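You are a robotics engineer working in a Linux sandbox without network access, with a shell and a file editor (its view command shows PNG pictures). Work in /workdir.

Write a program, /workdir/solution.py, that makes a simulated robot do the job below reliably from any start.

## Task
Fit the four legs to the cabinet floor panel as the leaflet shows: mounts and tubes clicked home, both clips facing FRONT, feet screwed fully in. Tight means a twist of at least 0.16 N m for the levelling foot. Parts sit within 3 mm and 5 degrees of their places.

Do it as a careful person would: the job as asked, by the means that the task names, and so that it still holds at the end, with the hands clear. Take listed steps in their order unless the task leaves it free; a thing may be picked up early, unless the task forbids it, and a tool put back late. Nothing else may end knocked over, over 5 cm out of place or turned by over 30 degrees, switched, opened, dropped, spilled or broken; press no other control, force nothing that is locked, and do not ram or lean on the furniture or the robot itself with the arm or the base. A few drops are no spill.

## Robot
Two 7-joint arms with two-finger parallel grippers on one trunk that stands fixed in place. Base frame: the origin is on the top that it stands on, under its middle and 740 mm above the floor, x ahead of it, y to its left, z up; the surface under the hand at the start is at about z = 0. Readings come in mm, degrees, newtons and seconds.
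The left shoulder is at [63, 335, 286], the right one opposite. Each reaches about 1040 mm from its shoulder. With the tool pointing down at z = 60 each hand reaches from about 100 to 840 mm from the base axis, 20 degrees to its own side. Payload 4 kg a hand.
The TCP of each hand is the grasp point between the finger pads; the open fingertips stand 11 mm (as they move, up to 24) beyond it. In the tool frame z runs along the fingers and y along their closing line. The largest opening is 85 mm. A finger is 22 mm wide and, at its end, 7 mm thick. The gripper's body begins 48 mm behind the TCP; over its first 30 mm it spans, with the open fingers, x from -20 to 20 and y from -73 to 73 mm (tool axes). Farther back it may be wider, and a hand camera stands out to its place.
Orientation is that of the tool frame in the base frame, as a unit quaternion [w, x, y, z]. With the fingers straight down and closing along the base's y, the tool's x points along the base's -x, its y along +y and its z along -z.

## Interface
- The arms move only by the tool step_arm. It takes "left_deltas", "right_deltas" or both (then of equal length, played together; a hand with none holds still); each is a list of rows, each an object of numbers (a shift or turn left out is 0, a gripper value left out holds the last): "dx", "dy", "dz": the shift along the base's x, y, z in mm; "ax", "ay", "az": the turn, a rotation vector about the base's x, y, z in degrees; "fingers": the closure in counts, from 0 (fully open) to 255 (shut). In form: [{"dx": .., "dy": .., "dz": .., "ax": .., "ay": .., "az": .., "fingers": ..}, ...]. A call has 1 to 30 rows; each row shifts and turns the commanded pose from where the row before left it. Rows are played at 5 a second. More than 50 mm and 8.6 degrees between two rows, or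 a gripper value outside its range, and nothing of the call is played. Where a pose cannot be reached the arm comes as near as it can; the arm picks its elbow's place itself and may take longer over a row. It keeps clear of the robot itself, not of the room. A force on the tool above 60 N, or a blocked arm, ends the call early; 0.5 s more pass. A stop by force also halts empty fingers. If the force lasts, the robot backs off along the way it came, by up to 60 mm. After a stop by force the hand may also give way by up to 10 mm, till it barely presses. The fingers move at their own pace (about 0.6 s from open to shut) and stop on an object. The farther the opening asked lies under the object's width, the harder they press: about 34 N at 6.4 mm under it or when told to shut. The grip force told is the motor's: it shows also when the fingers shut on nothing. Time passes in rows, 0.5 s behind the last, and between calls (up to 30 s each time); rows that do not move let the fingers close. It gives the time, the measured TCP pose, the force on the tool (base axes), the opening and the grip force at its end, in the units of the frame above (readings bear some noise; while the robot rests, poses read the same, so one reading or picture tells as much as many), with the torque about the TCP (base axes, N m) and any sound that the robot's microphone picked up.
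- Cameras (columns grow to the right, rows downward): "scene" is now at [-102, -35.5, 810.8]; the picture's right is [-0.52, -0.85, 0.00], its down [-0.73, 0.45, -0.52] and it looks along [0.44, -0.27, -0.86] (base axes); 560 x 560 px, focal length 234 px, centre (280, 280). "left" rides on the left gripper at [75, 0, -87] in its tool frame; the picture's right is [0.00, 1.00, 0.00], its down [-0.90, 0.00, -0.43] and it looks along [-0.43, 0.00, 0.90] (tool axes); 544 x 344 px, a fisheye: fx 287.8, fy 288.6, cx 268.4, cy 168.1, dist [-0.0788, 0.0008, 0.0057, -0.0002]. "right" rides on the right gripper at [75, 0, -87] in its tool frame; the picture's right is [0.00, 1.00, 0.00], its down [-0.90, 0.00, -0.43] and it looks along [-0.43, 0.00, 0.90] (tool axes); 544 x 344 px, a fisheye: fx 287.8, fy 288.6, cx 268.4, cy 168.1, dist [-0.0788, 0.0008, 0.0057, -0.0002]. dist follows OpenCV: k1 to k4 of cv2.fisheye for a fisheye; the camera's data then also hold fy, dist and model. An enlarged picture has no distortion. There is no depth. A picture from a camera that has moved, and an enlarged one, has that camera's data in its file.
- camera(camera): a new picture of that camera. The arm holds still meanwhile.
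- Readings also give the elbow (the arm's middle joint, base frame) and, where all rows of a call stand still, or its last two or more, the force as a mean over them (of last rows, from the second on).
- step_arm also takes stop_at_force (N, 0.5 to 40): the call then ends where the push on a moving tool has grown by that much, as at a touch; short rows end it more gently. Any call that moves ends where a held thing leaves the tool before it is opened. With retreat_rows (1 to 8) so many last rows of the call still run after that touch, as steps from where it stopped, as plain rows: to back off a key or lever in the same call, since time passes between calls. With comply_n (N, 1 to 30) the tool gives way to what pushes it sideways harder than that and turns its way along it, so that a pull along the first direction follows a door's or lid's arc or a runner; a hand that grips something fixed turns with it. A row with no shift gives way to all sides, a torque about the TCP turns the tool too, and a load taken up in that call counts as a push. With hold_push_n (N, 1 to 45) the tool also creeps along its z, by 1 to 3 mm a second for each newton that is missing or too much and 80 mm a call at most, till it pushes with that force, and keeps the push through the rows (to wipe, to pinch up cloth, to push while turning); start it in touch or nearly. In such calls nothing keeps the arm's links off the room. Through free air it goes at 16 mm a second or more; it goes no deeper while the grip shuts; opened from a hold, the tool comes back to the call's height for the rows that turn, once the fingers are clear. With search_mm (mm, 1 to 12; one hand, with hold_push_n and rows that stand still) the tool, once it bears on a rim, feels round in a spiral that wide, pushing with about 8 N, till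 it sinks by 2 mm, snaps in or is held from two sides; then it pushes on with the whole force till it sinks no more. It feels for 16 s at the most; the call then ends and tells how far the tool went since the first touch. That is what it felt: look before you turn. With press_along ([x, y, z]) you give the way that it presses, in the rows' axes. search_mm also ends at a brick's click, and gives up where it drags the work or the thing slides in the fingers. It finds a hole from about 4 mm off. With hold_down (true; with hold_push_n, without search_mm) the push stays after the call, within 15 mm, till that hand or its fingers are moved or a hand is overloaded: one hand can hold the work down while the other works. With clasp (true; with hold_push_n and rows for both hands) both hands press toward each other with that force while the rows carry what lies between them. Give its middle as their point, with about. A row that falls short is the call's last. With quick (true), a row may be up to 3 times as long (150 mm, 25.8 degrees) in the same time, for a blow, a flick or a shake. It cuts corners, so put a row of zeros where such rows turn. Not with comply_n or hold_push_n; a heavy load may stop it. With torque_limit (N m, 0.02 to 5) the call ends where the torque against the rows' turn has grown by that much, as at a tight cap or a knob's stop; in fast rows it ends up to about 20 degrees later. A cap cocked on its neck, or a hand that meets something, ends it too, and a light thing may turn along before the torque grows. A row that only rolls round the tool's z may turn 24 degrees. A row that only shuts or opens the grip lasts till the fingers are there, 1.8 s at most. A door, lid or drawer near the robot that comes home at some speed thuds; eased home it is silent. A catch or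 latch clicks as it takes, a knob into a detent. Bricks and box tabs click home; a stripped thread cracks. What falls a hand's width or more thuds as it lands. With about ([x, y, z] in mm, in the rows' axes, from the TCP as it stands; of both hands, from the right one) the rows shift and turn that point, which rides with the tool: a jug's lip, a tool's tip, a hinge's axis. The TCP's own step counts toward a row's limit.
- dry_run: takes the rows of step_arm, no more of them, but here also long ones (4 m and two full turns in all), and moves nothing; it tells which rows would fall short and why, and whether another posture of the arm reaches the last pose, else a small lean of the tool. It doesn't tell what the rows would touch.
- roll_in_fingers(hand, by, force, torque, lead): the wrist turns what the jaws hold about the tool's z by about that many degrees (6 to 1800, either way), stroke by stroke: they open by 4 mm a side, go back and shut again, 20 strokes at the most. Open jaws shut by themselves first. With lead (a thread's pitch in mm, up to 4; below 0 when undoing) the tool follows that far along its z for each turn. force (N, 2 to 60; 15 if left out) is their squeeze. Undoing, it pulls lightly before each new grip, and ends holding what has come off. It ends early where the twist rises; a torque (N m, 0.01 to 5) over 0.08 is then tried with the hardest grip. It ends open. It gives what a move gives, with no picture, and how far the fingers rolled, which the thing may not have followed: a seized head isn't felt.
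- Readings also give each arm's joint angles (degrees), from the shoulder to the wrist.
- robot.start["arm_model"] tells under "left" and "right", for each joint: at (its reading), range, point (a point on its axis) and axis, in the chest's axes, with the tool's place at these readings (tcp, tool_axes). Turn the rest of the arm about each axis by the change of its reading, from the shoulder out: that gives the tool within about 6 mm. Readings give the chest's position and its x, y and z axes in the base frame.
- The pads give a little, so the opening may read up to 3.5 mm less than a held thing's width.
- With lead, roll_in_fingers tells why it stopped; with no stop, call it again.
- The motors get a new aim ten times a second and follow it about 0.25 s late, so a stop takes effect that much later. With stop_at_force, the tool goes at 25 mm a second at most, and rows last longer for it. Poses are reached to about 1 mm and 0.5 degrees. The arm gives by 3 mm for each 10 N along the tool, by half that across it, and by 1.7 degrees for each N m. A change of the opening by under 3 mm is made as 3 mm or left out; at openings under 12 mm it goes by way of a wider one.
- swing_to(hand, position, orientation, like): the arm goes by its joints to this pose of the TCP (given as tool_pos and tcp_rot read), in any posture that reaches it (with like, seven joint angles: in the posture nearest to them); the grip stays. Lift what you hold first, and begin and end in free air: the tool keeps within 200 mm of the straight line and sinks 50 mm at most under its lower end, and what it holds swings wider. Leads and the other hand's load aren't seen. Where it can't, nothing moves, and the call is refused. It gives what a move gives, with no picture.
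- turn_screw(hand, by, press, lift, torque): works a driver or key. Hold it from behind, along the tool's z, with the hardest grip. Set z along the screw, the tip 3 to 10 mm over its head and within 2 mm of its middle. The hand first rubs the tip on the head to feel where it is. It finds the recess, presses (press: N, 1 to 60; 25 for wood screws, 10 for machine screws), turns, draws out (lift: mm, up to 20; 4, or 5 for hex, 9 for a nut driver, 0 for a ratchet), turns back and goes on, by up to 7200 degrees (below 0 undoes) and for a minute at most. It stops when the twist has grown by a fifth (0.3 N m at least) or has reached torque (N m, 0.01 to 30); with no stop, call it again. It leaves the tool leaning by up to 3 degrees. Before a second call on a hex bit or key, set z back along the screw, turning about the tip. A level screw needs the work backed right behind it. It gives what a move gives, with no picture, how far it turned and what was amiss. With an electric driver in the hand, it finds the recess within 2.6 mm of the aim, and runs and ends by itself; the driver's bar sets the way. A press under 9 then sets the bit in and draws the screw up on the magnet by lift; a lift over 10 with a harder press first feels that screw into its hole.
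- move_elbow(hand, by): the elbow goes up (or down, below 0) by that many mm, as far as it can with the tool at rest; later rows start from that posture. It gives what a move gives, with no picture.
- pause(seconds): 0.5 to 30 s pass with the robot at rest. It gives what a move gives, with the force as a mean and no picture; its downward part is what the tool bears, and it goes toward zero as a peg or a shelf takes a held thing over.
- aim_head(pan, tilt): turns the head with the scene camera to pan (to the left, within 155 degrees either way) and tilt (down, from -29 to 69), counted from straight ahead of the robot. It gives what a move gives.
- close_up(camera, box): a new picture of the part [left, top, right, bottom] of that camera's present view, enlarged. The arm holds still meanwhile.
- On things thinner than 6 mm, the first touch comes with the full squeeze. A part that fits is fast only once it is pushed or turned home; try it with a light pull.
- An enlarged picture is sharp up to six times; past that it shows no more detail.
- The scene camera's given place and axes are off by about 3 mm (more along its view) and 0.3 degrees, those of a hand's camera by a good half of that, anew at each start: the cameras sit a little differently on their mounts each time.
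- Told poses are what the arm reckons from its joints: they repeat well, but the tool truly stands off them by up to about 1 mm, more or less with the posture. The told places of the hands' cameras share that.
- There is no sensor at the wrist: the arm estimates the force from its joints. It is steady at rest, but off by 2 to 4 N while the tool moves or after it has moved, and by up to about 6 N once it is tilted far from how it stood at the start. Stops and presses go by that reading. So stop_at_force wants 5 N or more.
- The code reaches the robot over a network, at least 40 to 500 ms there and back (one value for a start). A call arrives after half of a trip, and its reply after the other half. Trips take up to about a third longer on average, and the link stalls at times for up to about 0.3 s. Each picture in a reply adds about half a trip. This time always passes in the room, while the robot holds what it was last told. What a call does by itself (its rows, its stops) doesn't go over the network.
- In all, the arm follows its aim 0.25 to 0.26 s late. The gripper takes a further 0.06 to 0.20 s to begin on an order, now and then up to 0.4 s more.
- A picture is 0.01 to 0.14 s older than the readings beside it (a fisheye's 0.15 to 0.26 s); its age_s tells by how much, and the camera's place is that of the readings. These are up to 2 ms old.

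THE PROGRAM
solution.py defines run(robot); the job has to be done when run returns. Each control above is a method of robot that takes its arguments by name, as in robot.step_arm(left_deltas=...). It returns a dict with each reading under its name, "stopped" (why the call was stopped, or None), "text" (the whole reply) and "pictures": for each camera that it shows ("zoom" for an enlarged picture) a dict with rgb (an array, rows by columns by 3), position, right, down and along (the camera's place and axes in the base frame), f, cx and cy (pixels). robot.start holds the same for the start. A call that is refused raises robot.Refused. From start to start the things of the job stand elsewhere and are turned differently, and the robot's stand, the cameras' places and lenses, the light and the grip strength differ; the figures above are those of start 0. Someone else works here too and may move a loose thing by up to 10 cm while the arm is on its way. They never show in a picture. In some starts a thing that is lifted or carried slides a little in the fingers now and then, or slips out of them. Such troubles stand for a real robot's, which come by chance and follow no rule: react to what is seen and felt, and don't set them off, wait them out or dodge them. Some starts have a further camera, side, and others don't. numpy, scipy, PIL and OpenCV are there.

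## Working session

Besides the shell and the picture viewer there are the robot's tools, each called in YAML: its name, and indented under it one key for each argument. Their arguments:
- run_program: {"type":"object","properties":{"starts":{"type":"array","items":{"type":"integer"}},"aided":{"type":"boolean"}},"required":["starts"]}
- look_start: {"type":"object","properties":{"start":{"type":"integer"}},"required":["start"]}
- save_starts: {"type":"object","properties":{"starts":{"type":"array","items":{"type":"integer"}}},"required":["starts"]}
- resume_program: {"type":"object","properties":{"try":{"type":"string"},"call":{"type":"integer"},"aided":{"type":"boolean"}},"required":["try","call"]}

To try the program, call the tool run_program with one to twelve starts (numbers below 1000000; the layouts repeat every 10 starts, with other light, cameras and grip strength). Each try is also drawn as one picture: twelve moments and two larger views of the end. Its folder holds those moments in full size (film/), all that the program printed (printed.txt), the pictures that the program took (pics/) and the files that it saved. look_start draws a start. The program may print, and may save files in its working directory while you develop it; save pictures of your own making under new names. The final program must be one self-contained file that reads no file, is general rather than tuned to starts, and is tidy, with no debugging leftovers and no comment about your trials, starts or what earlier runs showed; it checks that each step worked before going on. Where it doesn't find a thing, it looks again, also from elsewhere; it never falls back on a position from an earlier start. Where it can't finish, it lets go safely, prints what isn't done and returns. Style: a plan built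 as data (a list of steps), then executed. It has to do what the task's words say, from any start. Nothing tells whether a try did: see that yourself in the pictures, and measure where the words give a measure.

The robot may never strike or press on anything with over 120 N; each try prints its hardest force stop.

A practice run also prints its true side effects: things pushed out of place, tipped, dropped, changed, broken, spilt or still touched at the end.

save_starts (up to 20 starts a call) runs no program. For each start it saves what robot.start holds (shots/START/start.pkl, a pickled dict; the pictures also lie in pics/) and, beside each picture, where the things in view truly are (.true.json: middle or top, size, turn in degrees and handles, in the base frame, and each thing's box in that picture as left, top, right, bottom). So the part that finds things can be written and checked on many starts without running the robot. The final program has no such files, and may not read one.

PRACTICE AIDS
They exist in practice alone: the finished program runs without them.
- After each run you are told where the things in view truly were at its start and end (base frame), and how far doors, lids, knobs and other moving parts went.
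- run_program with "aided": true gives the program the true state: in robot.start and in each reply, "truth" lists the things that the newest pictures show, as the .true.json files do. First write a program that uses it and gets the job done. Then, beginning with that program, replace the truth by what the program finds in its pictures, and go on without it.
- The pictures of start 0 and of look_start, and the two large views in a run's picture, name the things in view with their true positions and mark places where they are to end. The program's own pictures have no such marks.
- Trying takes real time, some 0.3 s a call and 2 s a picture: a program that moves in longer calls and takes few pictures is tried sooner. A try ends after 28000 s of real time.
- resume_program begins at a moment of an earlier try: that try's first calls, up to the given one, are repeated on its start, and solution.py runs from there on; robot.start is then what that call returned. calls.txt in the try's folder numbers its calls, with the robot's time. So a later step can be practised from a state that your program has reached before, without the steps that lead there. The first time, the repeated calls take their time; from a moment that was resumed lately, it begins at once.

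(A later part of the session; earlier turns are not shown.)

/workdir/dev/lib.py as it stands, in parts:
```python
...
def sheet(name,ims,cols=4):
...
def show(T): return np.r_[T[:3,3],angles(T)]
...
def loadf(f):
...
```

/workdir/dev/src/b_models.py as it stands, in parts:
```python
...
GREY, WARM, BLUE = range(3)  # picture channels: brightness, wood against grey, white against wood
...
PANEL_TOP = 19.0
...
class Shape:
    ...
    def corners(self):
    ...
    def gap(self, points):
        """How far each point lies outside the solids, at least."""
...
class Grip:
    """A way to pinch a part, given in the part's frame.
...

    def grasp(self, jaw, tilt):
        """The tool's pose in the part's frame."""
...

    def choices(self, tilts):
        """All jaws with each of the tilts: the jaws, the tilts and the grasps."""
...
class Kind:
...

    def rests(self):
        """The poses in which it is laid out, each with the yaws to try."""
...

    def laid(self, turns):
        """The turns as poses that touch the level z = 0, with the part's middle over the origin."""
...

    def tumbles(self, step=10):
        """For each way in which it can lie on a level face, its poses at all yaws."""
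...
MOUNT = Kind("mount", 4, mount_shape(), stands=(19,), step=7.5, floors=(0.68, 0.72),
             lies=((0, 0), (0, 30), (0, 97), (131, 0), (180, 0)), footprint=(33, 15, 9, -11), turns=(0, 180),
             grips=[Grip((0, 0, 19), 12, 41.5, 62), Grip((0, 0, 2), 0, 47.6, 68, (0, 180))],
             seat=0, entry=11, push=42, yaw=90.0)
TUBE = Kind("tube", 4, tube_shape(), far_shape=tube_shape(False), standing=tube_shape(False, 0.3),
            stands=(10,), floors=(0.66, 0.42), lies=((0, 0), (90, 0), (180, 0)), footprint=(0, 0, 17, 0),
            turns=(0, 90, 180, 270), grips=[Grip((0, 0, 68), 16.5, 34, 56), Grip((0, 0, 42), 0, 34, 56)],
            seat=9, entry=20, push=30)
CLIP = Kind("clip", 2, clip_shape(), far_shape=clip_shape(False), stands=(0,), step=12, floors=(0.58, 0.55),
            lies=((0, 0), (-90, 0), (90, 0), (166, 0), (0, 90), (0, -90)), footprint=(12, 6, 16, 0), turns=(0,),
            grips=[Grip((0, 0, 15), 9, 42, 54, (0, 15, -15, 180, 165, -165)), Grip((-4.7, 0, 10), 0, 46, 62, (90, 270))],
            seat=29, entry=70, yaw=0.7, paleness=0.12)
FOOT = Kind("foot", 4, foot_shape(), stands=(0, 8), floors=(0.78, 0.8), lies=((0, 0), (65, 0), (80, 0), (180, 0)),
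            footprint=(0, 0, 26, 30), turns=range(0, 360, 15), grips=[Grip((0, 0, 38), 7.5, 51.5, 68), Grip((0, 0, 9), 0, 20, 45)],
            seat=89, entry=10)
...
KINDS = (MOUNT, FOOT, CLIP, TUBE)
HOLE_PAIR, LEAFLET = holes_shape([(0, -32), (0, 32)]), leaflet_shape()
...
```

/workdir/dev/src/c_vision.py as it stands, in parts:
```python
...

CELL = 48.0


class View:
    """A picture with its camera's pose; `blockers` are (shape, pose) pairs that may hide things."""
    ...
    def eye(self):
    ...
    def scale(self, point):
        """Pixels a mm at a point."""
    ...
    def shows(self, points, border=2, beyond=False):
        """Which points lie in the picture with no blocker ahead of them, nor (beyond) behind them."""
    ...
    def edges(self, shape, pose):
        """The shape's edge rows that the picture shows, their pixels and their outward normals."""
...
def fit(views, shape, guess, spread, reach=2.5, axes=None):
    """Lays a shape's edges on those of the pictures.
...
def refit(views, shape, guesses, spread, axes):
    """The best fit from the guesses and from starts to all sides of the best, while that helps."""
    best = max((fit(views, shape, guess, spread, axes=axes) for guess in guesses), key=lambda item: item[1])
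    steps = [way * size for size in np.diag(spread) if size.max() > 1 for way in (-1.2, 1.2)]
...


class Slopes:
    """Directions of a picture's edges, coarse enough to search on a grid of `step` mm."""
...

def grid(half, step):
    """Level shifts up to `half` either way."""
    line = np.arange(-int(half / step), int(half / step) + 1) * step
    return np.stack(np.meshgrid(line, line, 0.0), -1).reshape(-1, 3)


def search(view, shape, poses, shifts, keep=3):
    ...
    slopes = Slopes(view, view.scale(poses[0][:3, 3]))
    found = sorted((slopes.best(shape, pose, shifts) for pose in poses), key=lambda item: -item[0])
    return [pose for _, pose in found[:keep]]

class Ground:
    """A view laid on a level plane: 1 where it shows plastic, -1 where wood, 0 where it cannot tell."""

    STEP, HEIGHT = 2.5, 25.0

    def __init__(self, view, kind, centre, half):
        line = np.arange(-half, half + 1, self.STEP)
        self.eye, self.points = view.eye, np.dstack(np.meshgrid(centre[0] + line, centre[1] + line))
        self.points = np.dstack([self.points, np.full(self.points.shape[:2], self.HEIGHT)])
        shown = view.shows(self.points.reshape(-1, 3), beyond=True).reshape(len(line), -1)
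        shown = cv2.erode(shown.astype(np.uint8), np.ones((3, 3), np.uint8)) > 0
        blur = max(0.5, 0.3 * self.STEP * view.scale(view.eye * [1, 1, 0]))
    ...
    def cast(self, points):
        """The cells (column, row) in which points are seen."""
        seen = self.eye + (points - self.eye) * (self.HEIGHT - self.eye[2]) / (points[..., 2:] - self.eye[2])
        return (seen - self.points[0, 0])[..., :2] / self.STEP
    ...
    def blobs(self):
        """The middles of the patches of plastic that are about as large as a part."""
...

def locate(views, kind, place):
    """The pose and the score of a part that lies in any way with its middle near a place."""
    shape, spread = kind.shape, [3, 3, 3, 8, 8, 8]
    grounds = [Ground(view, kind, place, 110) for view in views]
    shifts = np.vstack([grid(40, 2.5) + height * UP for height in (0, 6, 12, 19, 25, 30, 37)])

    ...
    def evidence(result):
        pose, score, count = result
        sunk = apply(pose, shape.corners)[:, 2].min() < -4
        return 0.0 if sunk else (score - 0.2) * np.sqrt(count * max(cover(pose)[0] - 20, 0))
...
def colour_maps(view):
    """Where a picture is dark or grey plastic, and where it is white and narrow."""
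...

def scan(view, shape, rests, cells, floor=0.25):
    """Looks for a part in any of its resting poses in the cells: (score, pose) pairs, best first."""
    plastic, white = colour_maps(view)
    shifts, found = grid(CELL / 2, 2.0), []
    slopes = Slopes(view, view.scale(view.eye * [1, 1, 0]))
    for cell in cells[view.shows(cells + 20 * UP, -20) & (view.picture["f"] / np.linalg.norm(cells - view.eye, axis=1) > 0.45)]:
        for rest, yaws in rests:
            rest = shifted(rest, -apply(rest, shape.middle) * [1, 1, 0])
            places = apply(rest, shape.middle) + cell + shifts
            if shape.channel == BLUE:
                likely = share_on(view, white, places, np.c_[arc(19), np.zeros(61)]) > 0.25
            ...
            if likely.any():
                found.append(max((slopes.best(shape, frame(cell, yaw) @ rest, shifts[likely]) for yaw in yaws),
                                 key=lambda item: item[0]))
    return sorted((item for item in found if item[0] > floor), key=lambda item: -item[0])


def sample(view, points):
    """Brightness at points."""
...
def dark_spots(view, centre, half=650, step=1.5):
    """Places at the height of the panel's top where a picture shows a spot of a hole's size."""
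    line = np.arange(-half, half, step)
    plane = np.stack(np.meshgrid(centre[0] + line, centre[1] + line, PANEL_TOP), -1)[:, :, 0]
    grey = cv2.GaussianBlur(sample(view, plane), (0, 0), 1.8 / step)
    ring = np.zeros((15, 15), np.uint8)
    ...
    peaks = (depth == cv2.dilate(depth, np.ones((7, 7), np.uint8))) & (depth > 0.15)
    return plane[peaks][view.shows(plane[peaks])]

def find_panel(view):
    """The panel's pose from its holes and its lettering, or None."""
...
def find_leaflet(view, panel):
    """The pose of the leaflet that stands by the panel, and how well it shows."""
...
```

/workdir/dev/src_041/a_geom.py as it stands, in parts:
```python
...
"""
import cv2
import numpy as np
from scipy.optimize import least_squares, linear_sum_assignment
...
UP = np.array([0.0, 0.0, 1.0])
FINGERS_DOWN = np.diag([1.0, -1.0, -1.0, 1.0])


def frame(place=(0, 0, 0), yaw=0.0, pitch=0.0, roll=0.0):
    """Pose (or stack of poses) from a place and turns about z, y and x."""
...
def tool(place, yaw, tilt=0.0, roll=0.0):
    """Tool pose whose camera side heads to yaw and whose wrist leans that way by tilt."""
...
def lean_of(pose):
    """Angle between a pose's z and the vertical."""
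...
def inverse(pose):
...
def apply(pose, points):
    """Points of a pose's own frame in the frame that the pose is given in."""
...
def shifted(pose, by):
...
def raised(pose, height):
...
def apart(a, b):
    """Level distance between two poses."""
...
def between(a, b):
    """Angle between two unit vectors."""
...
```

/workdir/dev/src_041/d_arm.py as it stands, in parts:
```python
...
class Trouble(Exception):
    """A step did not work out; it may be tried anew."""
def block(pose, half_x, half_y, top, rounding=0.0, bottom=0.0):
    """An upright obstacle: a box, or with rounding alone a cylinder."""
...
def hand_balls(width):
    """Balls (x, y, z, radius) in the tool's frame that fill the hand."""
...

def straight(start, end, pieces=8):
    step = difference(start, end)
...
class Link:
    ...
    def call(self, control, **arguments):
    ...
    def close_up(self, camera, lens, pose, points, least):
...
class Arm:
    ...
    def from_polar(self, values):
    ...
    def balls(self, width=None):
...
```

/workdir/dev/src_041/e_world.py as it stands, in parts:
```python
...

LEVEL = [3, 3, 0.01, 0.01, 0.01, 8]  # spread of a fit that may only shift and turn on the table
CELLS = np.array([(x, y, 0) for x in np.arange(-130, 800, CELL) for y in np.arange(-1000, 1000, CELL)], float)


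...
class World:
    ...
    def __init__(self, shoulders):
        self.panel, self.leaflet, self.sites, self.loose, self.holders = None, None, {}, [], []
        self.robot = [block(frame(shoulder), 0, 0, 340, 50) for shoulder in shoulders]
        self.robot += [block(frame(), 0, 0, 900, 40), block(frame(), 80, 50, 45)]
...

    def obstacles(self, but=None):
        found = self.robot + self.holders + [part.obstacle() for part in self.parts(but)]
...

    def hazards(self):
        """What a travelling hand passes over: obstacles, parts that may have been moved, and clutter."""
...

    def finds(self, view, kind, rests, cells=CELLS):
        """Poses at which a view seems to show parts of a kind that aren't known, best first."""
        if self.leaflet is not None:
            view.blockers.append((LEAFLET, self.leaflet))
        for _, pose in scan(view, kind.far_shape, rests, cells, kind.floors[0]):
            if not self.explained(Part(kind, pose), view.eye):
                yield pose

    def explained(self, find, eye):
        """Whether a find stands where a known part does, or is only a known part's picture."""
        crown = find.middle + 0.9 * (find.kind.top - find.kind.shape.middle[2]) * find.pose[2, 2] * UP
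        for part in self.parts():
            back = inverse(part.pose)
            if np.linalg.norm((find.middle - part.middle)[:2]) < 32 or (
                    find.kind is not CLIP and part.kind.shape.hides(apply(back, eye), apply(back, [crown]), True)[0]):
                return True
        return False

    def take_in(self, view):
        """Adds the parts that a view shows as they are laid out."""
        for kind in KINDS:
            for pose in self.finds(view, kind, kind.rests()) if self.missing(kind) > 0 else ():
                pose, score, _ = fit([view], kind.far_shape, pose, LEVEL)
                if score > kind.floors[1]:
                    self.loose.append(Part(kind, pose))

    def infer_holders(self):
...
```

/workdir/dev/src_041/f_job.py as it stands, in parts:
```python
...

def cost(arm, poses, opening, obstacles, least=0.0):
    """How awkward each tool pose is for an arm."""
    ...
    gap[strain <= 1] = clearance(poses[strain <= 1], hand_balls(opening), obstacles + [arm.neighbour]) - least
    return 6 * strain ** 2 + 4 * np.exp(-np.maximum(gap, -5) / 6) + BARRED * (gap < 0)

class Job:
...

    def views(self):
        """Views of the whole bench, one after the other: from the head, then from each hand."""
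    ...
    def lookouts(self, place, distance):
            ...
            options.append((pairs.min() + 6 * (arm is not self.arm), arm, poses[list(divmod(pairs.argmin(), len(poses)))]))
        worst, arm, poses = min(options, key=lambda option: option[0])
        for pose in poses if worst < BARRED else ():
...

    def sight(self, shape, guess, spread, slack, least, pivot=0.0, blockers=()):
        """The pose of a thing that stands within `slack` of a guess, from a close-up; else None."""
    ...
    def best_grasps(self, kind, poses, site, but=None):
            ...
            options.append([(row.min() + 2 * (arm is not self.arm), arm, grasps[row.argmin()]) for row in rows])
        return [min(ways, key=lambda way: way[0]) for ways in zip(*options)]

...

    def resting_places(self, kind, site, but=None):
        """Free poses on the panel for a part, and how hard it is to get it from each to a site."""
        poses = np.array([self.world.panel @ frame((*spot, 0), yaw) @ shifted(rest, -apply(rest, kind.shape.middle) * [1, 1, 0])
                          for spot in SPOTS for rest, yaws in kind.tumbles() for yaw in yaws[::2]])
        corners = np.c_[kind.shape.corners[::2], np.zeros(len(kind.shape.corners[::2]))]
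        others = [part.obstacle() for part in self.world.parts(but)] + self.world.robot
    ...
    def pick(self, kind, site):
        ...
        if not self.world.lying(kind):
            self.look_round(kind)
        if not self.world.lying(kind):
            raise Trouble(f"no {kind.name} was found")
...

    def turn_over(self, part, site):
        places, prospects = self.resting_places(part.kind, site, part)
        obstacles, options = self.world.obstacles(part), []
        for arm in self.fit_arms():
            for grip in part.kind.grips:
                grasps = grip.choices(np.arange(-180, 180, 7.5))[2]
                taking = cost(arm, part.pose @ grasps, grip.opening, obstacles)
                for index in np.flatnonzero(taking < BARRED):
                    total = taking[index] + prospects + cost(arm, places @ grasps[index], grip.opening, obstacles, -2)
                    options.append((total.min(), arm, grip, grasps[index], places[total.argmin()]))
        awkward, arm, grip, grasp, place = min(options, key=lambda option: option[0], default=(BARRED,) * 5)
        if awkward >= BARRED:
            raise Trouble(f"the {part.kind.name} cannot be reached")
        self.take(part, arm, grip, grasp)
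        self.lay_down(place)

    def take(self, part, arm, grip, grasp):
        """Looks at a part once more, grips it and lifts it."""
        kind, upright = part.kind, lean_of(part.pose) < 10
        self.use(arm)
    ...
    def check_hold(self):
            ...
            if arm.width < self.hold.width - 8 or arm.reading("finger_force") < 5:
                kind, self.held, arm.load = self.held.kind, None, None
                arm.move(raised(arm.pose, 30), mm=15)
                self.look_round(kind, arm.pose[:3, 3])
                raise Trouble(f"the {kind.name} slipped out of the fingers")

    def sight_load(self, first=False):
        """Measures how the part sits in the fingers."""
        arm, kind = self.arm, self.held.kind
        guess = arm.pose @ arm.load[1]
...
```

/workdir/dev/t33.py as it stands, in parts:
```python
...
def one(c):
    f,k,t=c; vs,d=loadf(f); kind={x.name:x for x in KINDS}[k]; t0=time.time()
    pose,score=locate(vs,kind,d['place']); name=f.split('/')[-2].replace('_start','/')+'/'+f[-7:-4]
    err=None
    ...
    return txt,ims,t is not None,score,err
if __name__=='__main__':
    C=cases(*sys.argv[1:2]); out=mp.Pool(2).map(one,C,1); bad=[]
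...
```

```bash
cd /workdir/dev; python3 - <<'P'
p='src/c_vision.py'; s=open(p).read()
s=s.replace('''    STEP, HEIGHT = 2.5, 25.0

    def __init__(self, view, kind, centre, half):
        line = np.arange(-half, half + 1, self.STEP)
        self.eye, self.points = view.eye, np.dstack(np.meshgrid(centre[0] + line, centre[1] + line))
        self.points = np.dstack([self.points, np.full(self.points.shape[:2], self.HEIGHT)])
        shown = view.shows(self.points.reshape(-1, 3), beyond=True).reshape(len(line), -1)
''','''    STEP = 2.5

    def __init__(self, view, kind, centre, half):
        self.eye, self.points = view.eye, plane(centre, half, self.STEP)
        shown = view.shows(self.points.reshape(-1, 3), beyond=True).reshape(len(self.points), -1)
''')
s=s.replace("(self.HEIGHT - self.eye[2])","(self.points[0, 0, 2] - self.eye[2])")
s=s.replace('''def grid(half, step):
    """Level shifts up to `half` either way."""
    line = np.arange(-int(half / step), int(half / step) + 1) * step
    return np.stack(np.meshgrid(line, line, 0.0), -1).reshape(-1, 3)
''','''def plane(centre, half, step):
    """A level square of points, in rows and columns."""
    line = np.arange(-int(half / step), int(half / step) + 1) * step
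    return centre + np.stack(np.meshgrid(line, line, 0.0), -1)[:, :, 0]


def grid(half, step):
    """Level shifts up to `half` either way."""
    return plane(0.0, half, step).reshape(-1, 3)
''')
s=s.replace('''    line = np.arange(-half, half, step)
    plane = np.stack(np.meshgrid(centre[0] + line, centre[1] + line, PANEL_TOP), -1)[:, :, 0]
    grey = cv2.GaussianBlur(sample(view, plane), (0, 0), 1.8 / step)''','''    points = plane(np.r_[centre[:2], PANEL_TOP], half, step)
    grey = cv2.GaussianBlur(sample(view, points), (0, 0), 1.8 / step)''')
s=s.replace("return plane[peaks][view.shows(plane[peaks])]","return points[peaks][view.shows(points[peaks])]")
s=s.replace('''def locate(views, kind, place):
    """The pose and the score of a part that lies in any way with its middle near a place."""''','''def locate(views, kind, place, floor):
    """The pose and the score of a part that lies in any way near a place, on a floor or a little higher."""''')
s=s.replace("grid(40, 2.5) + height * UP for height in (0, 6","grid(40, 2.5) + (floor + height) * UP for height in (0, 6")
s=s.replace("corners)[:, 2].min() < -4","corners)[:, 2].min() < floor - 4")
s=s.replace('''def scan(view, shape, rests, cells, floor=0.25):
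    """Looks for a part in any of its resting poses in the cells: (score, pose) pairs, best first."""
    plastic, white = colour_maps(view)
    shifts, found = grid(CELL / 2, 2.0), []
    slopes = Slopes(view, view.scale(view.eye * [1, 1, 0]))
    for cell in cells[view.shows(cells + 20 * UP, -20) & (view.picture["f"] / np.linalg.norm(cells - view.eye, axis=1) > 0.45)]:
        for rest, yaws in rests:
            rest = shifted(rest, -apply(rest, shape.middle) * [1, 1, 0])
            places = apply(rest, shape.middle) + cell + shifts
''','''def scan(view, kind):
    """The poses at which a view seems to show parts of a kind as they are laid out, best first."""
    plastic, white = colour_maps(view)
    shape, shifts, found = kind.far_shape, grid(CELL / 2, 2.0), []
    slopes = Slopes(view, view.scale(view.eye * [1, 1, 0]))
    sharp = view.picture["f"] / np.linalg.norm(CELLS - view.eye, axis=1) > 0.45
    for cell in CELLS[sharp & view.shows(CELLS + 20 * UP, -20)]:
        for height in kind.stands:
            places = cell + height * UP + shape.middle + shifts
''')
s=s.replace('''                found.append(max((slopes.best(shape, frame(cell, yaw) @ rest, shifts[likely]) for yaw in yaws),
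                                 key=lambda item: item[0]))
    return sorted((item for item in found if item[0] > floor), key=lambda item: -item[0])
''','''                poses = frame(cell + height * UP, np.arange(0, 360 / len(kind.turns), kind.step))
                found.append(max((slopes.best(shape, pose, shifts[likely]) for pose in poses), key=first))
    return [pose for score, pose in sorted(found, key=first, reverse=True) if score > kind.floors[0]]
''')
s=s.replace("CELL = 48.0\n","CELL = 48.0\nCELLS = np.array([(x, y, 0) for x in np.arange(-130, 800, CELL) for y in np.arange(-1000, 1000, CELL)], float)\n")
s=s.replace("key=lambda item: -item[0])","key=first, reverse=True)").replace("key=lambda item: item[0]","key=first").replace("key=lambda item: item[1]","key=second")
open(p,'w').write(s)

p='src/a_geom.py'; s=open(p).read()
s=s.replace("import cv2\n","from operator import itemgetter\n\nimport cv2\n")
s=s.replace("FINGERS_DOWN = np.diag([1.0, -1.0, -1.0, 1.0])\n","FINGERS_DOWN = np.diag([1.0, -1.0, -1.0, 1.0])\nfirst, second = itemgetter(0), itemgetter(1)\n")
open(p,'w').write(s)

p='src/b_models.py'; s=open(p).read()
a=s.index("    def rests(self):"); b=s.index("    def laid(")
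s=s[:a]+s[b:]
open(p,'w').write(s)

p='src/d_arm.py'; s=open(p).read()
s=s.replace('''def straight(start''','''def passing(poses, balls, things):
    """Least gap between the balls and some shapes while the tool sinks to each pose."""
    centres = apply(poses, balls[:, :3])[..., None, :] + np.outer(np.arange(0, 61, 10), UP)
    gaps = [shape.gap(apply(inverse(pose), centres.reshape(-1, 3))).reshape(centres.shape[:-1]) for shape, pose in things]
    return np.min(np.array(gaps) - balls[:, 3:], (0, -1, -2))


def straight(start''')
open(p,'w').write(s)

p='src/e_world.py'; s=open(p).read()
s=s.replace("CELLS = np.array([(x, y, 0) for x in np.arange(-130, 800, CELL) for y in np.arange(-1000, 1000, CELL)], float)\n","")
a=s.index("    def obstacles(self, but=None):"); b=s.index("    def hazards(self):")
s=s[:a]+'''    def things(self, place, within):
        """The shapes and poses of the leaflet and of the parts near a place."""
        found = [(part.kind.shape, part.pose) for part in self.parts() if apart(part.pose, frame(place)) < within]
        return found + ([] if self.leaflet is None else [(LEAFLET, self.leaflet)])

    def fixtures(self):
        """The robot, the holders and the panel with its fences; and room for a leaflet that wasn't found."""
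        middle = self.panel @ frame((-5, 0, 0))
        found = [block(middle, 135, 150, PANEL_TOP), block(middle, 154, 118, 12), block(middle, 98, 168, 12)]
        if self.leaflet is None:
            found.append(block(self.panel @ frame((285, 0, 0)), 105, 260, 270))
        return found + self.robot + self.holders

    def obstacles(self, but=None):
        steps = [block(self.leaflet @ frame((96 + k * 14, 0, 0)), 100 - k * 14, 214, 53 * (k + 1) + 3)
                 for k in range(0 if self.leaflet is None else 5)]
        return self.fixtures() + steps + [part.obstacle() for part in self.parts(but)]

'''+s[b:]
a=s.index("    def finds(self"); b=s.index("    def explained(")
s=s[:a]+s[b:]
s=s.replace('''        for kind in KINDS:
            for pose in self.finds(view, kind, kind.rests()) if self.missing(kind) > 0 else ():
                pose, score, _ = fit([view], kind.far_shape, pose, LEVEL)
                if score > kind.floors[1]:
                    self.loose.append(Part(kind, pose))
''','''        if self.leaflet is not None:
            view.blockers.append((LEAFLET, self.leaflet))
        for kind in KINDS:
            for pose in scan(view, kind) if self.missing(kind) > 0 else ():
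                if not self.explained(Part(kind, pose), view.eye):
                    pose, score, _ = fit([view], kind.far_shape, pose, LEVEL)
                    if score > kind.floors[1]:
                        self.loose.append(Part(kind, pose))

    def note_surroundings(self, views):
        """Notes what else lies on the bench, and takes all that is well off the job's things to be tall."""
        for view in views:
            view.blockers += self.things(view.eye, 2000)
            ground = Ground(view, MOUNT, np.r_[self.panel[:2, 3], LYING], 700)
            self.clutter = np.vstack([self.clutter, ground.points[::2, ::2][ground.signs[::2, ::2] > 0]])
        places = np.array([part.middle for part in self.loose] + [self.panel[:3, 3]])
        (_, right, _), (far, left, _) = places.min(0) - 1200, places.max(0) + 1200
        self.outskirts = [block(frame((x, y, 0)), 1000, 1000, top)
                          for x, y, top in ((0, left, 270), (0, right, 270), (far, 0, 400))]

    def cluttered(self, place):
        """Whether something else has lain at a place from the first."""
        return np.sum(np.linalg.norm(self.clutter - place, axis=1) < 20) > 8
''')
s=s.replace('''        self.robot = [block(frame(shoulder)''','''        self.clutter, self.outskirts = np.zeros((0, 3)), []
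        self.robot = [block(frame(shoulder)''')
s=s.replace("LEVEL = [3,","LYING = 28.0  # about the height of a lying part's middle\nLEVEL = [3,")
open(p,'w').write(s)

p='src/f_job.py'; s=open(p).read()
a=s.index("    def views(self):"); b=s.index("    def sight(self")
s=s[:a]+'''    def head_views(self):
        """The head's whole view and three close-ups of the bench, with the hands out of the way."""
        self.clear_away()
        head = View(self.link.call("camera", camera="scene")["pictures"]["scene"])
        gaze = head.eye - head.pose[:3, 2] * head.eye[2] / head.pose[2, 2]
        patch = gaze + [(x, y, 20) for x in (-300, 300) for y in (-220, 220)]
        return head, [View(self.link.close_up("scene", head.picture, head.pose, patch + (0, across, 0), 90))
                      for across in (0, 380, -380)]

    def hand_views(self):
        """Views of the bench from each hand, from high up, one after the other."""
        for arm, bearings in zip(self.arms, ((-105, -55, 0, 55), (0, -55))):
            for bearing, tilt in product(bearings, (0, -25)):
                self.use(arm)
                self.travel(arm.from_polar([bearing, 350, 310, 0, tilt, 0]), 85)
                yield arm.look()

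    def survey(self):
        """Finds the panel, the leaflet and the loose parts."""
        world, waiting, (overview, close_ups) = self.world, [], self.head_views()
        for view in chain(close_ups, self.hand_views()):
            waiting.append(view)
            if world.panel is None:
                panel = find_panel(view)
                if panel is None:
                    continue
                world.set_panel(panel)
                leaflet, score = find_leaflet(overview, panel)
                world.leaflet = leaflet if score > 0.4 else None
            while waiting:
                world.take_in(waiting.pop())
            if all(world.missing(kind) <= 0 for kind in KINDS):
                break
        if world.panel is None:
            raise Trouble("the panel was not found")
        world.infer_holders()
        world.note_surroundings(close_ups)

    def lookouts(self, place, distance, points=None):
        """Two views of a place from different sides, with the hand that gets there best."""
        options, hazards = [], self.world.hazards() + self.world.outskirts
        yaws, tilts, backs = (values.ravel() for values in np.meshgrid(np.arange(0, 360, 15), (-15, 0, 15, 30), (0, 110)))
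        for arm in self.fit_arms():
            poses = tool((0, 0, 0), yaws, tilts)
            camera = poses @ arm.mounting
            poses[:, :3, 3] = place - camera[:, :3, 3] - (distance + backs[:, None]) * camera[:, :3, 2]
            costs = cost(arm, poses, 85, hazards, 15) + lean_of(camera @ FINGERS_DOWN) / 15 + backs / 20
            pairs = costs[:, None] + costs + np.maximum(35 - between(camera[:, None, :3, 2], camera[:, :3, 2]), 0)
            best = list(divmod(pairs.argmin(), len(poses)))
            options.append((pairs.min() + 6 * (arm is not self.arm), arm, poses[best]))
        awkward, arm, poses = min(options, key=first)
        for pose in poses if awkward < BARRED else ():
            with suppress(Trouble):
                self.use(arm)
                self.travel(pose, 85)
                yield arm.look(points)

    def inspect(self, kind, place, floor=0.0):
        """Looks closely from two sides for a part that lies in any way; tells whether it is there."""
        views = list(self.lookouts(place, 270, place + grid(75, 75)))
        for view in views:
            view.blockers += self.world.things(place, 200)
        pose, score = locate(views, kind, place, floor) if views else (None, 0.0)
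        if score > 0.45:
            self.world.loose.append(Part(kind, pose, strayed=True))
        return score > 0.45

    def glances(self, near):
        """Views in which a lost part may show, each with how far round `near` it is to be searched."""
        yield from ((view, 320) for view in self.lookouts(near, 370))
        yield from ((view, 900) for view in self.head_views()[1])
        for shift in ((0, 0, 0), (-120, -300, 0), (-120, 300, 0), (150, -300, 0), (150, 300, 0)):
            yield from ((view, 900) for view in self.lookouts(self.world.panel[:3, 3] + shift, 370))

    def look_round(self, kind, near):
        """Looks for a part anew, round a place first and then all over the bench; clutter comes last."""
        near, tried, doubtful = np.r_[near[:2], LYING], [], []

        def found_at(places):
            for place in sorted(places, key=lambda place: np.linalg.norm(place - near)):
                if len(tried) < 14 and all(np.linalg.norm(place - other) > 25 for other in tried):
                    tried.append(place)
                    if self.inspect(kind, place):
                        return True
            return False

        for view, reach in self.glances(near):
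            view.blockers += self.world.things(near, 2000)
            places = Ground(view, kind, near, reach).blobs()
            doubtful += places
            if found_at([place for place in places if not self.world.cluttered(place)]):
                return
        found_at(doubtful)

'''+s[b:]
a=s.index("    def resting_places("); b=s.index("        corners = np.c_[kind.shape.corners[::2]")
s=s[:a]+'''    def resting_places(self, kind, site, but=None):
        """Free poses on the panel for a part, and how hard it is to get it from each to a site."""
        spots = self.world.panel @ frame(np.c_[SPOTS, np.zeros(len(SPOTS))])
        poses = (spots[:, None] @ np.vstack(kind.tumbles(30))).reshape(-1, 4, 4)
'''+s[b:]
s=s.replace("""            self.look_round(kind)
        if not""","""            self.look_round(kind, site.pose[:3, 3])
        if not""")
a=s.index("    def turn_over("); b=s.index("    def take(")
s=s[:a]+'''    def turn_over(self, part, site):
        """Takes a part in any way that it can be taken and lays it down so that it suits better."""
        places, prospects = self.resting_places(part.kind, site, part)
        obstacles, things, options = self.world.obstacles(part), self.world.things(part.middle, 250), []
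        for arm, grip in product(self.fit_arms(), part.kind.grips + [grip.narrow() for grip in part.kind.grips]):
            grasps = grip.choices(np.arange(-180, 180, 7.5))[2]
            taking = cost(arm, part.pose @ grasps, grip.opening, self.world.fixtures(), -1) + 6 * (grip not in part.kind.grips)
            for grasp, awkward in zip(grasps[taking < BARRED], taking[taking < BARRED]):
                awkward += crowding(passing(part.pose @ grasp, hand_balls(grip.opening), things) + 1)
                if awkward < BARRED:
                    total = awkward + prospects + cost(arm, places @ grasp, grip.opening, obstacles, -2)
                    options.append((total.min(), arm, grip, grasp, places[total.argmin()]))
        awkward, arm, grip, grasp, place = min(options, key=first, default=(BARRED,) * 5)
        if awkward >= BARRED:
            raise Trouble(f"the {part.kind.name} cannot be reached")
        self.take(part, arm, grip, grasp)
        self.lay_down(place)

'''+s[b:]
s=s.replace('''def cost(arm, poses''','''def crowding(gap):
    return 4 * np.exp(-np.maximum(gap, -5) / 6) + BARRED * (gap < 0)


def cost(arm, poses''')
s=s.replace("return 6 * strain ** 2 + 4 * np.exp(-np.maximum(gap, -5) / 6) + BARRED * (gap < 0)","return 6 * strain ** 2 + crowding(gap)")
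s=s.replace('''                kind, self.held, arm.load = self.held.kind, None, None
                arm.move(raised(arm.pose, 30), mm=15)
                self.look_round(kind, arm.pose[:3, 3])
''','''                kind, self.held, arm.load = self.held.kind, None, None
                place = arm.pose[:3, 3]
                arm.move(raised(arm.pose, 30), mm=15)
                homes = [Part(kind, site.home(kind)) for site in self.world.sites.values() if kind not in site.kinds]
                if not any(self.inspect(kind, home.middle, home.pose[2, 3] - 12) for home in homes
                           if kind in (CLIP, FOOT) and apart(home.pose, frame(place)) < 25):
                    self.look_round(kind, place)
''')
s=s.replace("key=lambda option: option[0]","key=first").replace("key=lambda way: way[0])","key=first)")
open(p,'w').write(s)
p='src/a_geom.py'; s=open(p).read()
s=s.replace("from operator import","from contextlib import suppress\nfrom itertools import chain, product\nfrom operator import")
open(p,'w').write(s)
p='src/b_models.py'; s=open(p).read()
s=s.replace('''    def grasp(self, jaw, tilt):''','''    def narrow(self):
        """The same with little room between fingers and part, for tight places."""
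        return Grip(self.centre, self.depth, self.width, self.width + 10, self.jaws)

    def grasp(self, jaw, tilt):''')
open(p,'w').write(s)
P
grep -n "\bfirst\b\|\bsecond\b" src/*.py | grep -v "key=" | cut -c1-150
```

```text
src/a_geom.py:18:first, second = itemgetter(0), itemgetter(1)
src/b_models.py:136:        first, last = max(start - 2, 30), min(start + 32, 330)
src/b_models.py:137:        piece = np.vstack([arc(21, (0, 0), first, last, 2), arc(17.4, (0, 0), last, first, 1)])
src/b_models.py:232:    grips: the first fits it, all may turn it over; seat: its origin over the panel's top;
src/c_vision.py:288:    """The poses at which a view seems to show parts of a kind as they are laid out, best first."""
src/d_arm.py:158:        for first in range(0, len(rows), 30):
src/d_arm.py:159:            reply = self.link.call("step_arm", **{f"{self.name}_deltas": rows[first:first + 30]}, **options)
src/e_world.py:136:        """Whether something else has lain at a place from the first."""
src/f_job.py:160:        """Looks for a part anew, round a place first and then all over the bench; clutter comes last."""
src/f_job.py:267:        self.sight_load(first=True)
src/f_job.py:357:    def sight_load(self, first=False):
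src/f_job.py:365:        turns = np.arange(-45, 45, 7.5) if first and kind is TUBE else (0,)
src/f_job.py:482:    def stroke_path(self, site, first, last, tilt):
src/f_job.py:484:        return site.home(FOOT) @ FOOT.grip.grasp(np.linspace(first, last, 2 + int(abs(last - first) / 4)), tilt)
src/f_job.py:495:    def stroke(self, site, first, tilt, careful):
src/f_job.py:498:        arm.settle(self.stroke_path(site, first, first, tilt)[0])
src/f_job.py:502:        jaw, met = self.turn_foot(site, first, span, tilt, pace, limit)
src/f_job.py:511:        arm.follow(np.concatenate([[arm.pose], self.stroke_path(site, jaw, first, tilt)[1:]]))
src/f_job.py:526:        first, tilt, self.hold = jaws[index] + STROKE / 2, tilts[index], FOOT.grip
src/f_job.py:534:        arm.move(site.home(FOOT) @ FOOT.grip.grasp(first, tilt), mm=10)
src/f_job.py:537:            met, site.tight = self.stroke(site, first, tilt, met or site.turned > THREAD_TURN - 110)
```

```bash
cd /workdir/dev; sed -i 's/^first, second = /FIRST, SECOND = /; s/key=first/key=FIRST/g; s/key=second/key=SECOND/g' src/*.py; sed -i "s/locate(vs,kind,d\['place'\])/locate(vs,kind,np.r_[d['place'][:2],max(28,d['place'][2])],d.get('floor',0))/" t33.py; cat >> lib.py <<'P'
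def agree(view,shape,pose,size=380,text=''):
    rows,px,n=view.edges(shape,pose); sc=view.scale(pose[:3,3]); off,st=view.steps(rows,px,n,1.0*sc,sc)
    ag=np.max(st*np.exp(-0.5*(off/sc/0.5)**4),1)
    im=(255*(view.picture['rgb']/255.)**0.7).astype(np.uint8)
    c=(px.max(0)+px.min(0))/2; h=(px.max(0)-px.min(0)).max()*0.6; k=size/(2*h); M=np.array([[k,0,size/2-k*c[0]],[0,k,size/2-k*c[1]]])
    out=cv2.warpAffine(im,M,(size,size),flags=cv2.INTER_CUBIC)
    for a,p in zip(ag,px):
        q=M@np.r_[p,1]; cv2.circle(out,(int(q[0]*16),int(q[1]*16)),20,(int(255*(1-a)),int(255*a),0),-1,cv2.LINE_AA,4)
    cv2.putText(out,text,(3,14),0,0.45,(255,255,0),1,cv2.LINE_AA); return out
P
cat > t35.py <<'P'
from lib import *
ims=[]
for f in ('041_start14/l193','041_start17/l270'):
    vs,d=loadf('/workdir/runs/'+f+'.pkl'); p,s=locate(vs,TUBE,np.r_[d['place'][:2],28],0)
    ims+=[agree(v,TUBE.shape,p,text='%.2f'%s) for v in vs]
sheet('m1',ims,4)
for k in KINDS:
    j,t,g=k.grip.choices(TILTS); gap=passing(g,hand_balls(k.grip.opening),[(k.shape,np.eye(4))])
    print(k.name); 
    for T in sorted(set(t)): 
        if (gap[t==T]<0).any(): print(T,' '.join('%d:%.0f'%(a,b) for a,b in zip(j[t==T],gap[t==T]) if b<0 and a<=180))
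P
python3 t35.py
```

```text
mount
foot
clip
-52 15:-2 -15:-2
-45 15:-2 -15:-2
-38 15:-2 -15:-2
-30 15:-1 -15:-1
-22 15:-0 -15:-0
22 165:-0 -165:-0
30 165:-1 -165:-1
38 165:-2 -165:-2
45 165:-2 -165:-2
52 165:-2 -165:-2
tube
```

View /workdir/pics/m1.png

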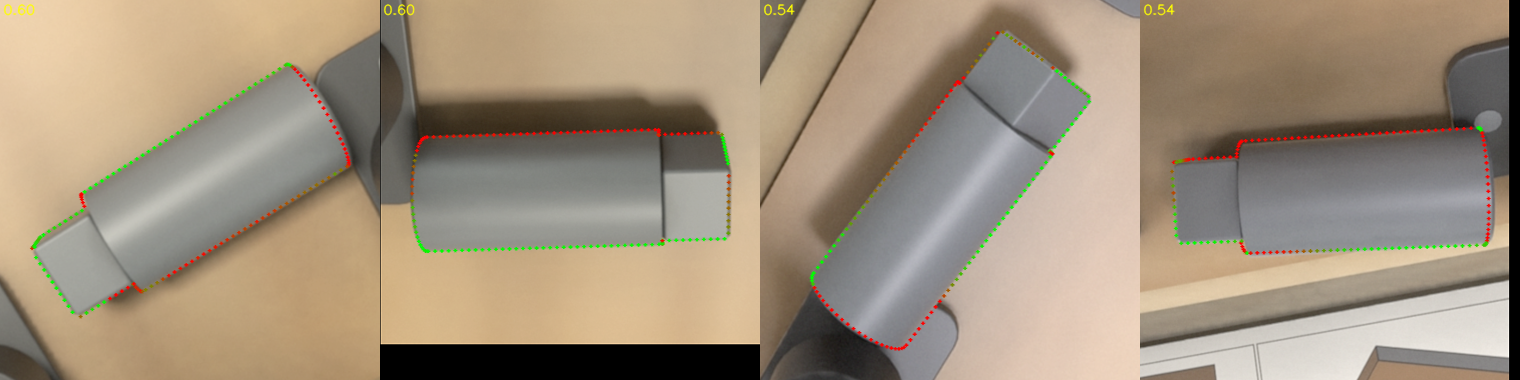

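```bash
cd /workdir/dev; export OMP_NUM_THREADS=1 OPENBLAS_NUM_THREADS=1; cat > t36.py <<'P'
from t33 import *
def one(c):
    f,k,t=c; vs,d=loadf(f); kind={x.name:x for x in KINDS}[k]
    pose,s0=locate(vs,kind,np.r_[d['place'][:2],28],0); c=kind.shape.corners; mid=(c.max(0)+c.min(0))/2
    out=[s0,np.linalg.norm(apply(pose,mid)-t['centre'])]
    for off in (2,8):
        for v in vs:
            r,g,b=cv2.split(cv2.GaussianBlur(v.picture['rgb'].astype(np.float32),(0,0),0.8)); v.channels[WARM]=np.log((r+off)/(b+off))
        p,s,_=refit(vs,kind.shape,[pose],[3,3,3,8,8,8],frame(apply(pose,mid)))
        out+=[s,np.linalg.norm(apply(p,mid)-t['centre'])]
    return f[14:].replace('_start','/'),k,t['tilt'],np.array(out)
if __name__=='__main__':
    C=[c for c in cases() if c[2] and c[1]!='clip' and (c[2]['tilt']>5)]
    for o in mp.Pool(2).map(one,C,1): print(*o)
P
python3 t36.py
```

```text
031/21/l564.pkl foot 62 [ 0.35 16.61  0.26 13.48  0.24 13.26]
031/23/l134.pkl tube 90 [0.66 0.93 0.7  2.33 0.68 2.27]
041/11/l224.pkl tube 90 [0.7  1.95 0.76 2.49 0.76 2.43]
041/11/l230.pkl tube 90 [0.75 0.54 0.88 0.74 0.87 0.71]
041/11/l250.pkl tube 90 [0.7  0.6  0.78 0.81 0.78 0.8 ]
041/11/l348.pkl tube 90 [0.67 0.82 0.74 1.1  0.72 1.1 ]
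041/12/l191.pkl tube 90 [0.76 0.51 0.8  0.89 0.81 0.89]
041/12/l195.pkl tube 90 [0.69 0.71 0.72 1.12 0.72 1.1 ]
041/12/l327.pkl tube 90 [0.8  0.76 0.81 1.14 0.81 1.13]
041/12/l338.pkl tube 90 [0.82 1.   0.74 1.84 0.74 1.8 ]
041/12/l543.pkl foot 62 [0.88 1.54 0.9  1.53 0.89 1.54]
041/13/l115.pkl mount 98 [0.87 1.   0.59 1.04 0.58 1.06]
041/13/l141.pkl mount 98 [0.83 1.35 0.61 1.63 0.59 1.62]
041/13/l154.pkl mount 98 [0.85 0.94 0.55 0.95 0.54 0.94]
041/13/l239.pkl mount 28 [0.93 0.35 0.89 0.43 0.9  0.41]
041/13/l317.pkl tube 90 [0.72 0.56 0.92 0.31 0.92 0.29]
041/13/l324.pkl tube 90 [0.62 1.88 0.6  1.65 0.6  1.57]
041/13/l383.pkl tube 90 [0.63 4.65 0.7  1.4  0.7  1.41]
041/14/l073.pkl mount 20 [0.71 1.06 0.7  1.33 0.7  1.29]
041/14/l193.pkl tube 90 [0.6  0.41 0.76 0.62 0.75 0.61]
041/14/l203.pkl tube 90 [0.68 0.4  0.74 1.07 0.73 1.08]
041/14/l272.pkl tube 90 [0.69 0.16 0.77 0.72 0.77 0.72]
041/16/l055.pkl mount 28 [0.84 1.31 0.68 1.08 0.68 1.1 ]
041/16/l169.pkl tube 90 [0.71 0.77 0.75 0.69 0.74 0.67]
041/16/l175.pkl tube 90 [0.68 1.34 0.67 0.63 0.66 0.62]
041/16/l374.pkl foot 62 [0.88 1.63 0.85 1.68 0.84 1.68]
041/17/l099.pkl mount 23 [0.86 0.49 0.8  0.31 0.81 0.3 ]
041/17/l162.pkl tube 87 [0.74 2.2  0.8  0.44 0.8  0.45]
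041/17/l196.pkl tube 87 [0.82 0.48 0.82 0.81 0.82 0.79]
041/17/l270.pkl tube 87 [0.54 0.62 0.69 0.66 0.66 0.96]
041/18/l169.pkl mount 28 [0.86 0.8  0.76 1.51 0.77 1.46]
041/18/l399.pkl foot 39 [0.93 0.69 0.9  0.71 0.9  0.7 ]
```

```bash
cd /workdir/dev; export OMP_NUM_THREADS=1 OPENBLAS_NUM_THREADS=1; cat >> lib.py <<'P'
def gim(g,size=380,marks=()):
    s=g.signs; im=np.dstack([np.clip(s,0,1)*255,np.clip(s,0,1)*255,np.clip(-s/0.4,0,1)*140]).astype(np.uint8); k=size/len(s)
    im=cv2.resize(im,(size,size),interpolation=cv2.INTER_NEAREST)
    for p,c in marks: cv2.circle(im,tuple(int(x) for x in (g.cast(np.array(p,float))+0.5)*k),9,c,1)
    return im
P
cat > t35.py <<'P'
from lib import *
ims=[]
vs,d=loadf('/workdir/runs/031_start21/l564.pkl'); pl=np.r_[d['place'][:2],28]; print(d['place'],[t['centre'] for t in d['truth'] if 'foot' in t['name']])
for v in vs: ims+=[near(v,pl,110,380),gim(Ground(v,FOOT,pl,110))]
sheet('m1',ims,4)
P
python3 t35.py
```

```text
[ 148.   -410.     25.12] [[456.0, -274.0, 118.0], [457.0, -84.0, 118.0], [296.0, -84.0, 118.0], [154.0, -397.0, 19.0]]
```

View /workdir/pics/m1.png

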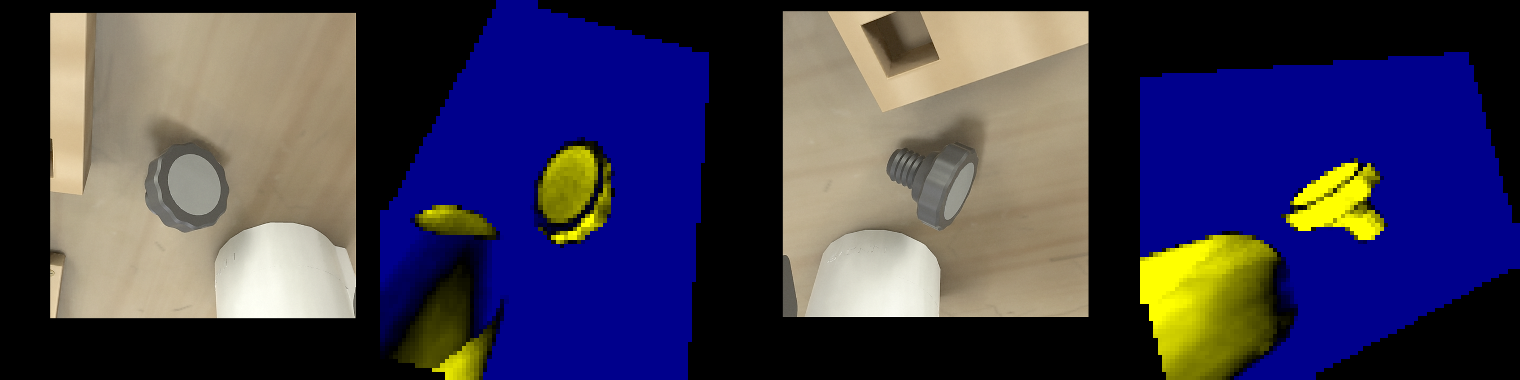

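```bash
cd /workdir/dev; export OMP_NUM_THREADS=1 OPENBLAS_NUM_THREADS=1; cat > t35.py <<'P'
import lib
from lib import *
vs,d=loadf('/workdir/runs/031_start21/l564.pkl'); pl=np.r_[d['place'][:2],28]
print(show(d['fit'][0]),Part(FOOT,d['fit'][0]).middle,d['fit'][0][:3,2])
f0=lib.fit; n=[0]
def f(v,s,g,sp,reach=2.5,axes=None):
    r=f0(v,s,g,sp,reach,axes)
    if reach in(5.0,1.2): print(reach,Part(FOOT,g).middle,g[:3,2],'->',Part(FOOT,r[0]).middle,r[0][:3,2],round(r[1],2),r[2],apply(r[0],s.corners)[:,2].min().round(1))
    return r
lib.fit=f
locate(vs,FOOT,pl,0)
print(apply(d['fit'][0],FOOT.shape.corners)[:,2].min())
P
python3 t35.py
```

```text
[ 161.79 -378.54    7.11 -119.59   61.86   -6.2 ] [ 148.91 -409.53   24.93] [-0.34 -0.82  0.47]
5.0 [ 108. -370.   63.] [0. 0. 1.] -> [ 104.63 -373.22   63.17] [-0.   -0.08  1.  ] 0.1 261 24.5
5.0 [ 108.   -372.5    62.12] [ 0.89 -0.16  0.42] -> [ 107.43 -375.69   61.09] [ 0.91 -0.14  0.38] 0.11 249 35.9
5.0 [ 108.   -370.     62.75] [ 0.93 -0.34  0.17] -> [ 105.44 -373.49   64.41] [ 0.91 -0.35  0.21] 0.11 229 38.7
5.0 [ 150.5 -402.5   17. ] [ 0.  0. -1.] -> [ 148.42 -401.38   17.64] [-0.04  0.04 -1.  ] 0.27 211 11.2
5.0 [ 108.   -370.     61.15] [ 0.61 -0.03  0.79] -> [ 103.56 -371.95   61.78] [ 0.65 -0.04  0.76] 0.07 224 26.5
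5.0 [ 108.   -372.5    59.57] [ 0.39 -0.56  0.73] -> [ 103.54 -372.24   58.94] [ 0.33 -0.61  0.72] 0.1 234 24.7
5.0 [ 110.5  -372.5    67.57] [0.34 0.4  0.85] -> [ 110.72 -372.9    66.84] [0.31 0.42 0.85] 0.01 275 29.2
5.0 [ 108.   -370.     62.66] [-0.65  0.71 -0.29] -> [ 108.   -370.     62.66] [-0.65  0.71 -0.29] 0.0 129 37.0
1.2 [ 111.92 -378.67   59.48] [0.98 0.03 0.18] -> [ 111.92 -378.59   59.37] [0.98 0.03 0.17] 0.22 294 33.7
1.2 [ 106.6  -374.56   65.84] [ 0.93 -0.26  0.26] -> [ 106.84 -374.8    66.18] [ 0.94 -0.24  0.25] 0.12 228 40.5
1.2 [ 148.03 -401.15   17.23] [-0.21  0.33 -0.92] -> [ 148.02 -401.1    17.17] [-0.21  0.33 -0.92] 0.35 187 2.8
-1.7047670120921552
```

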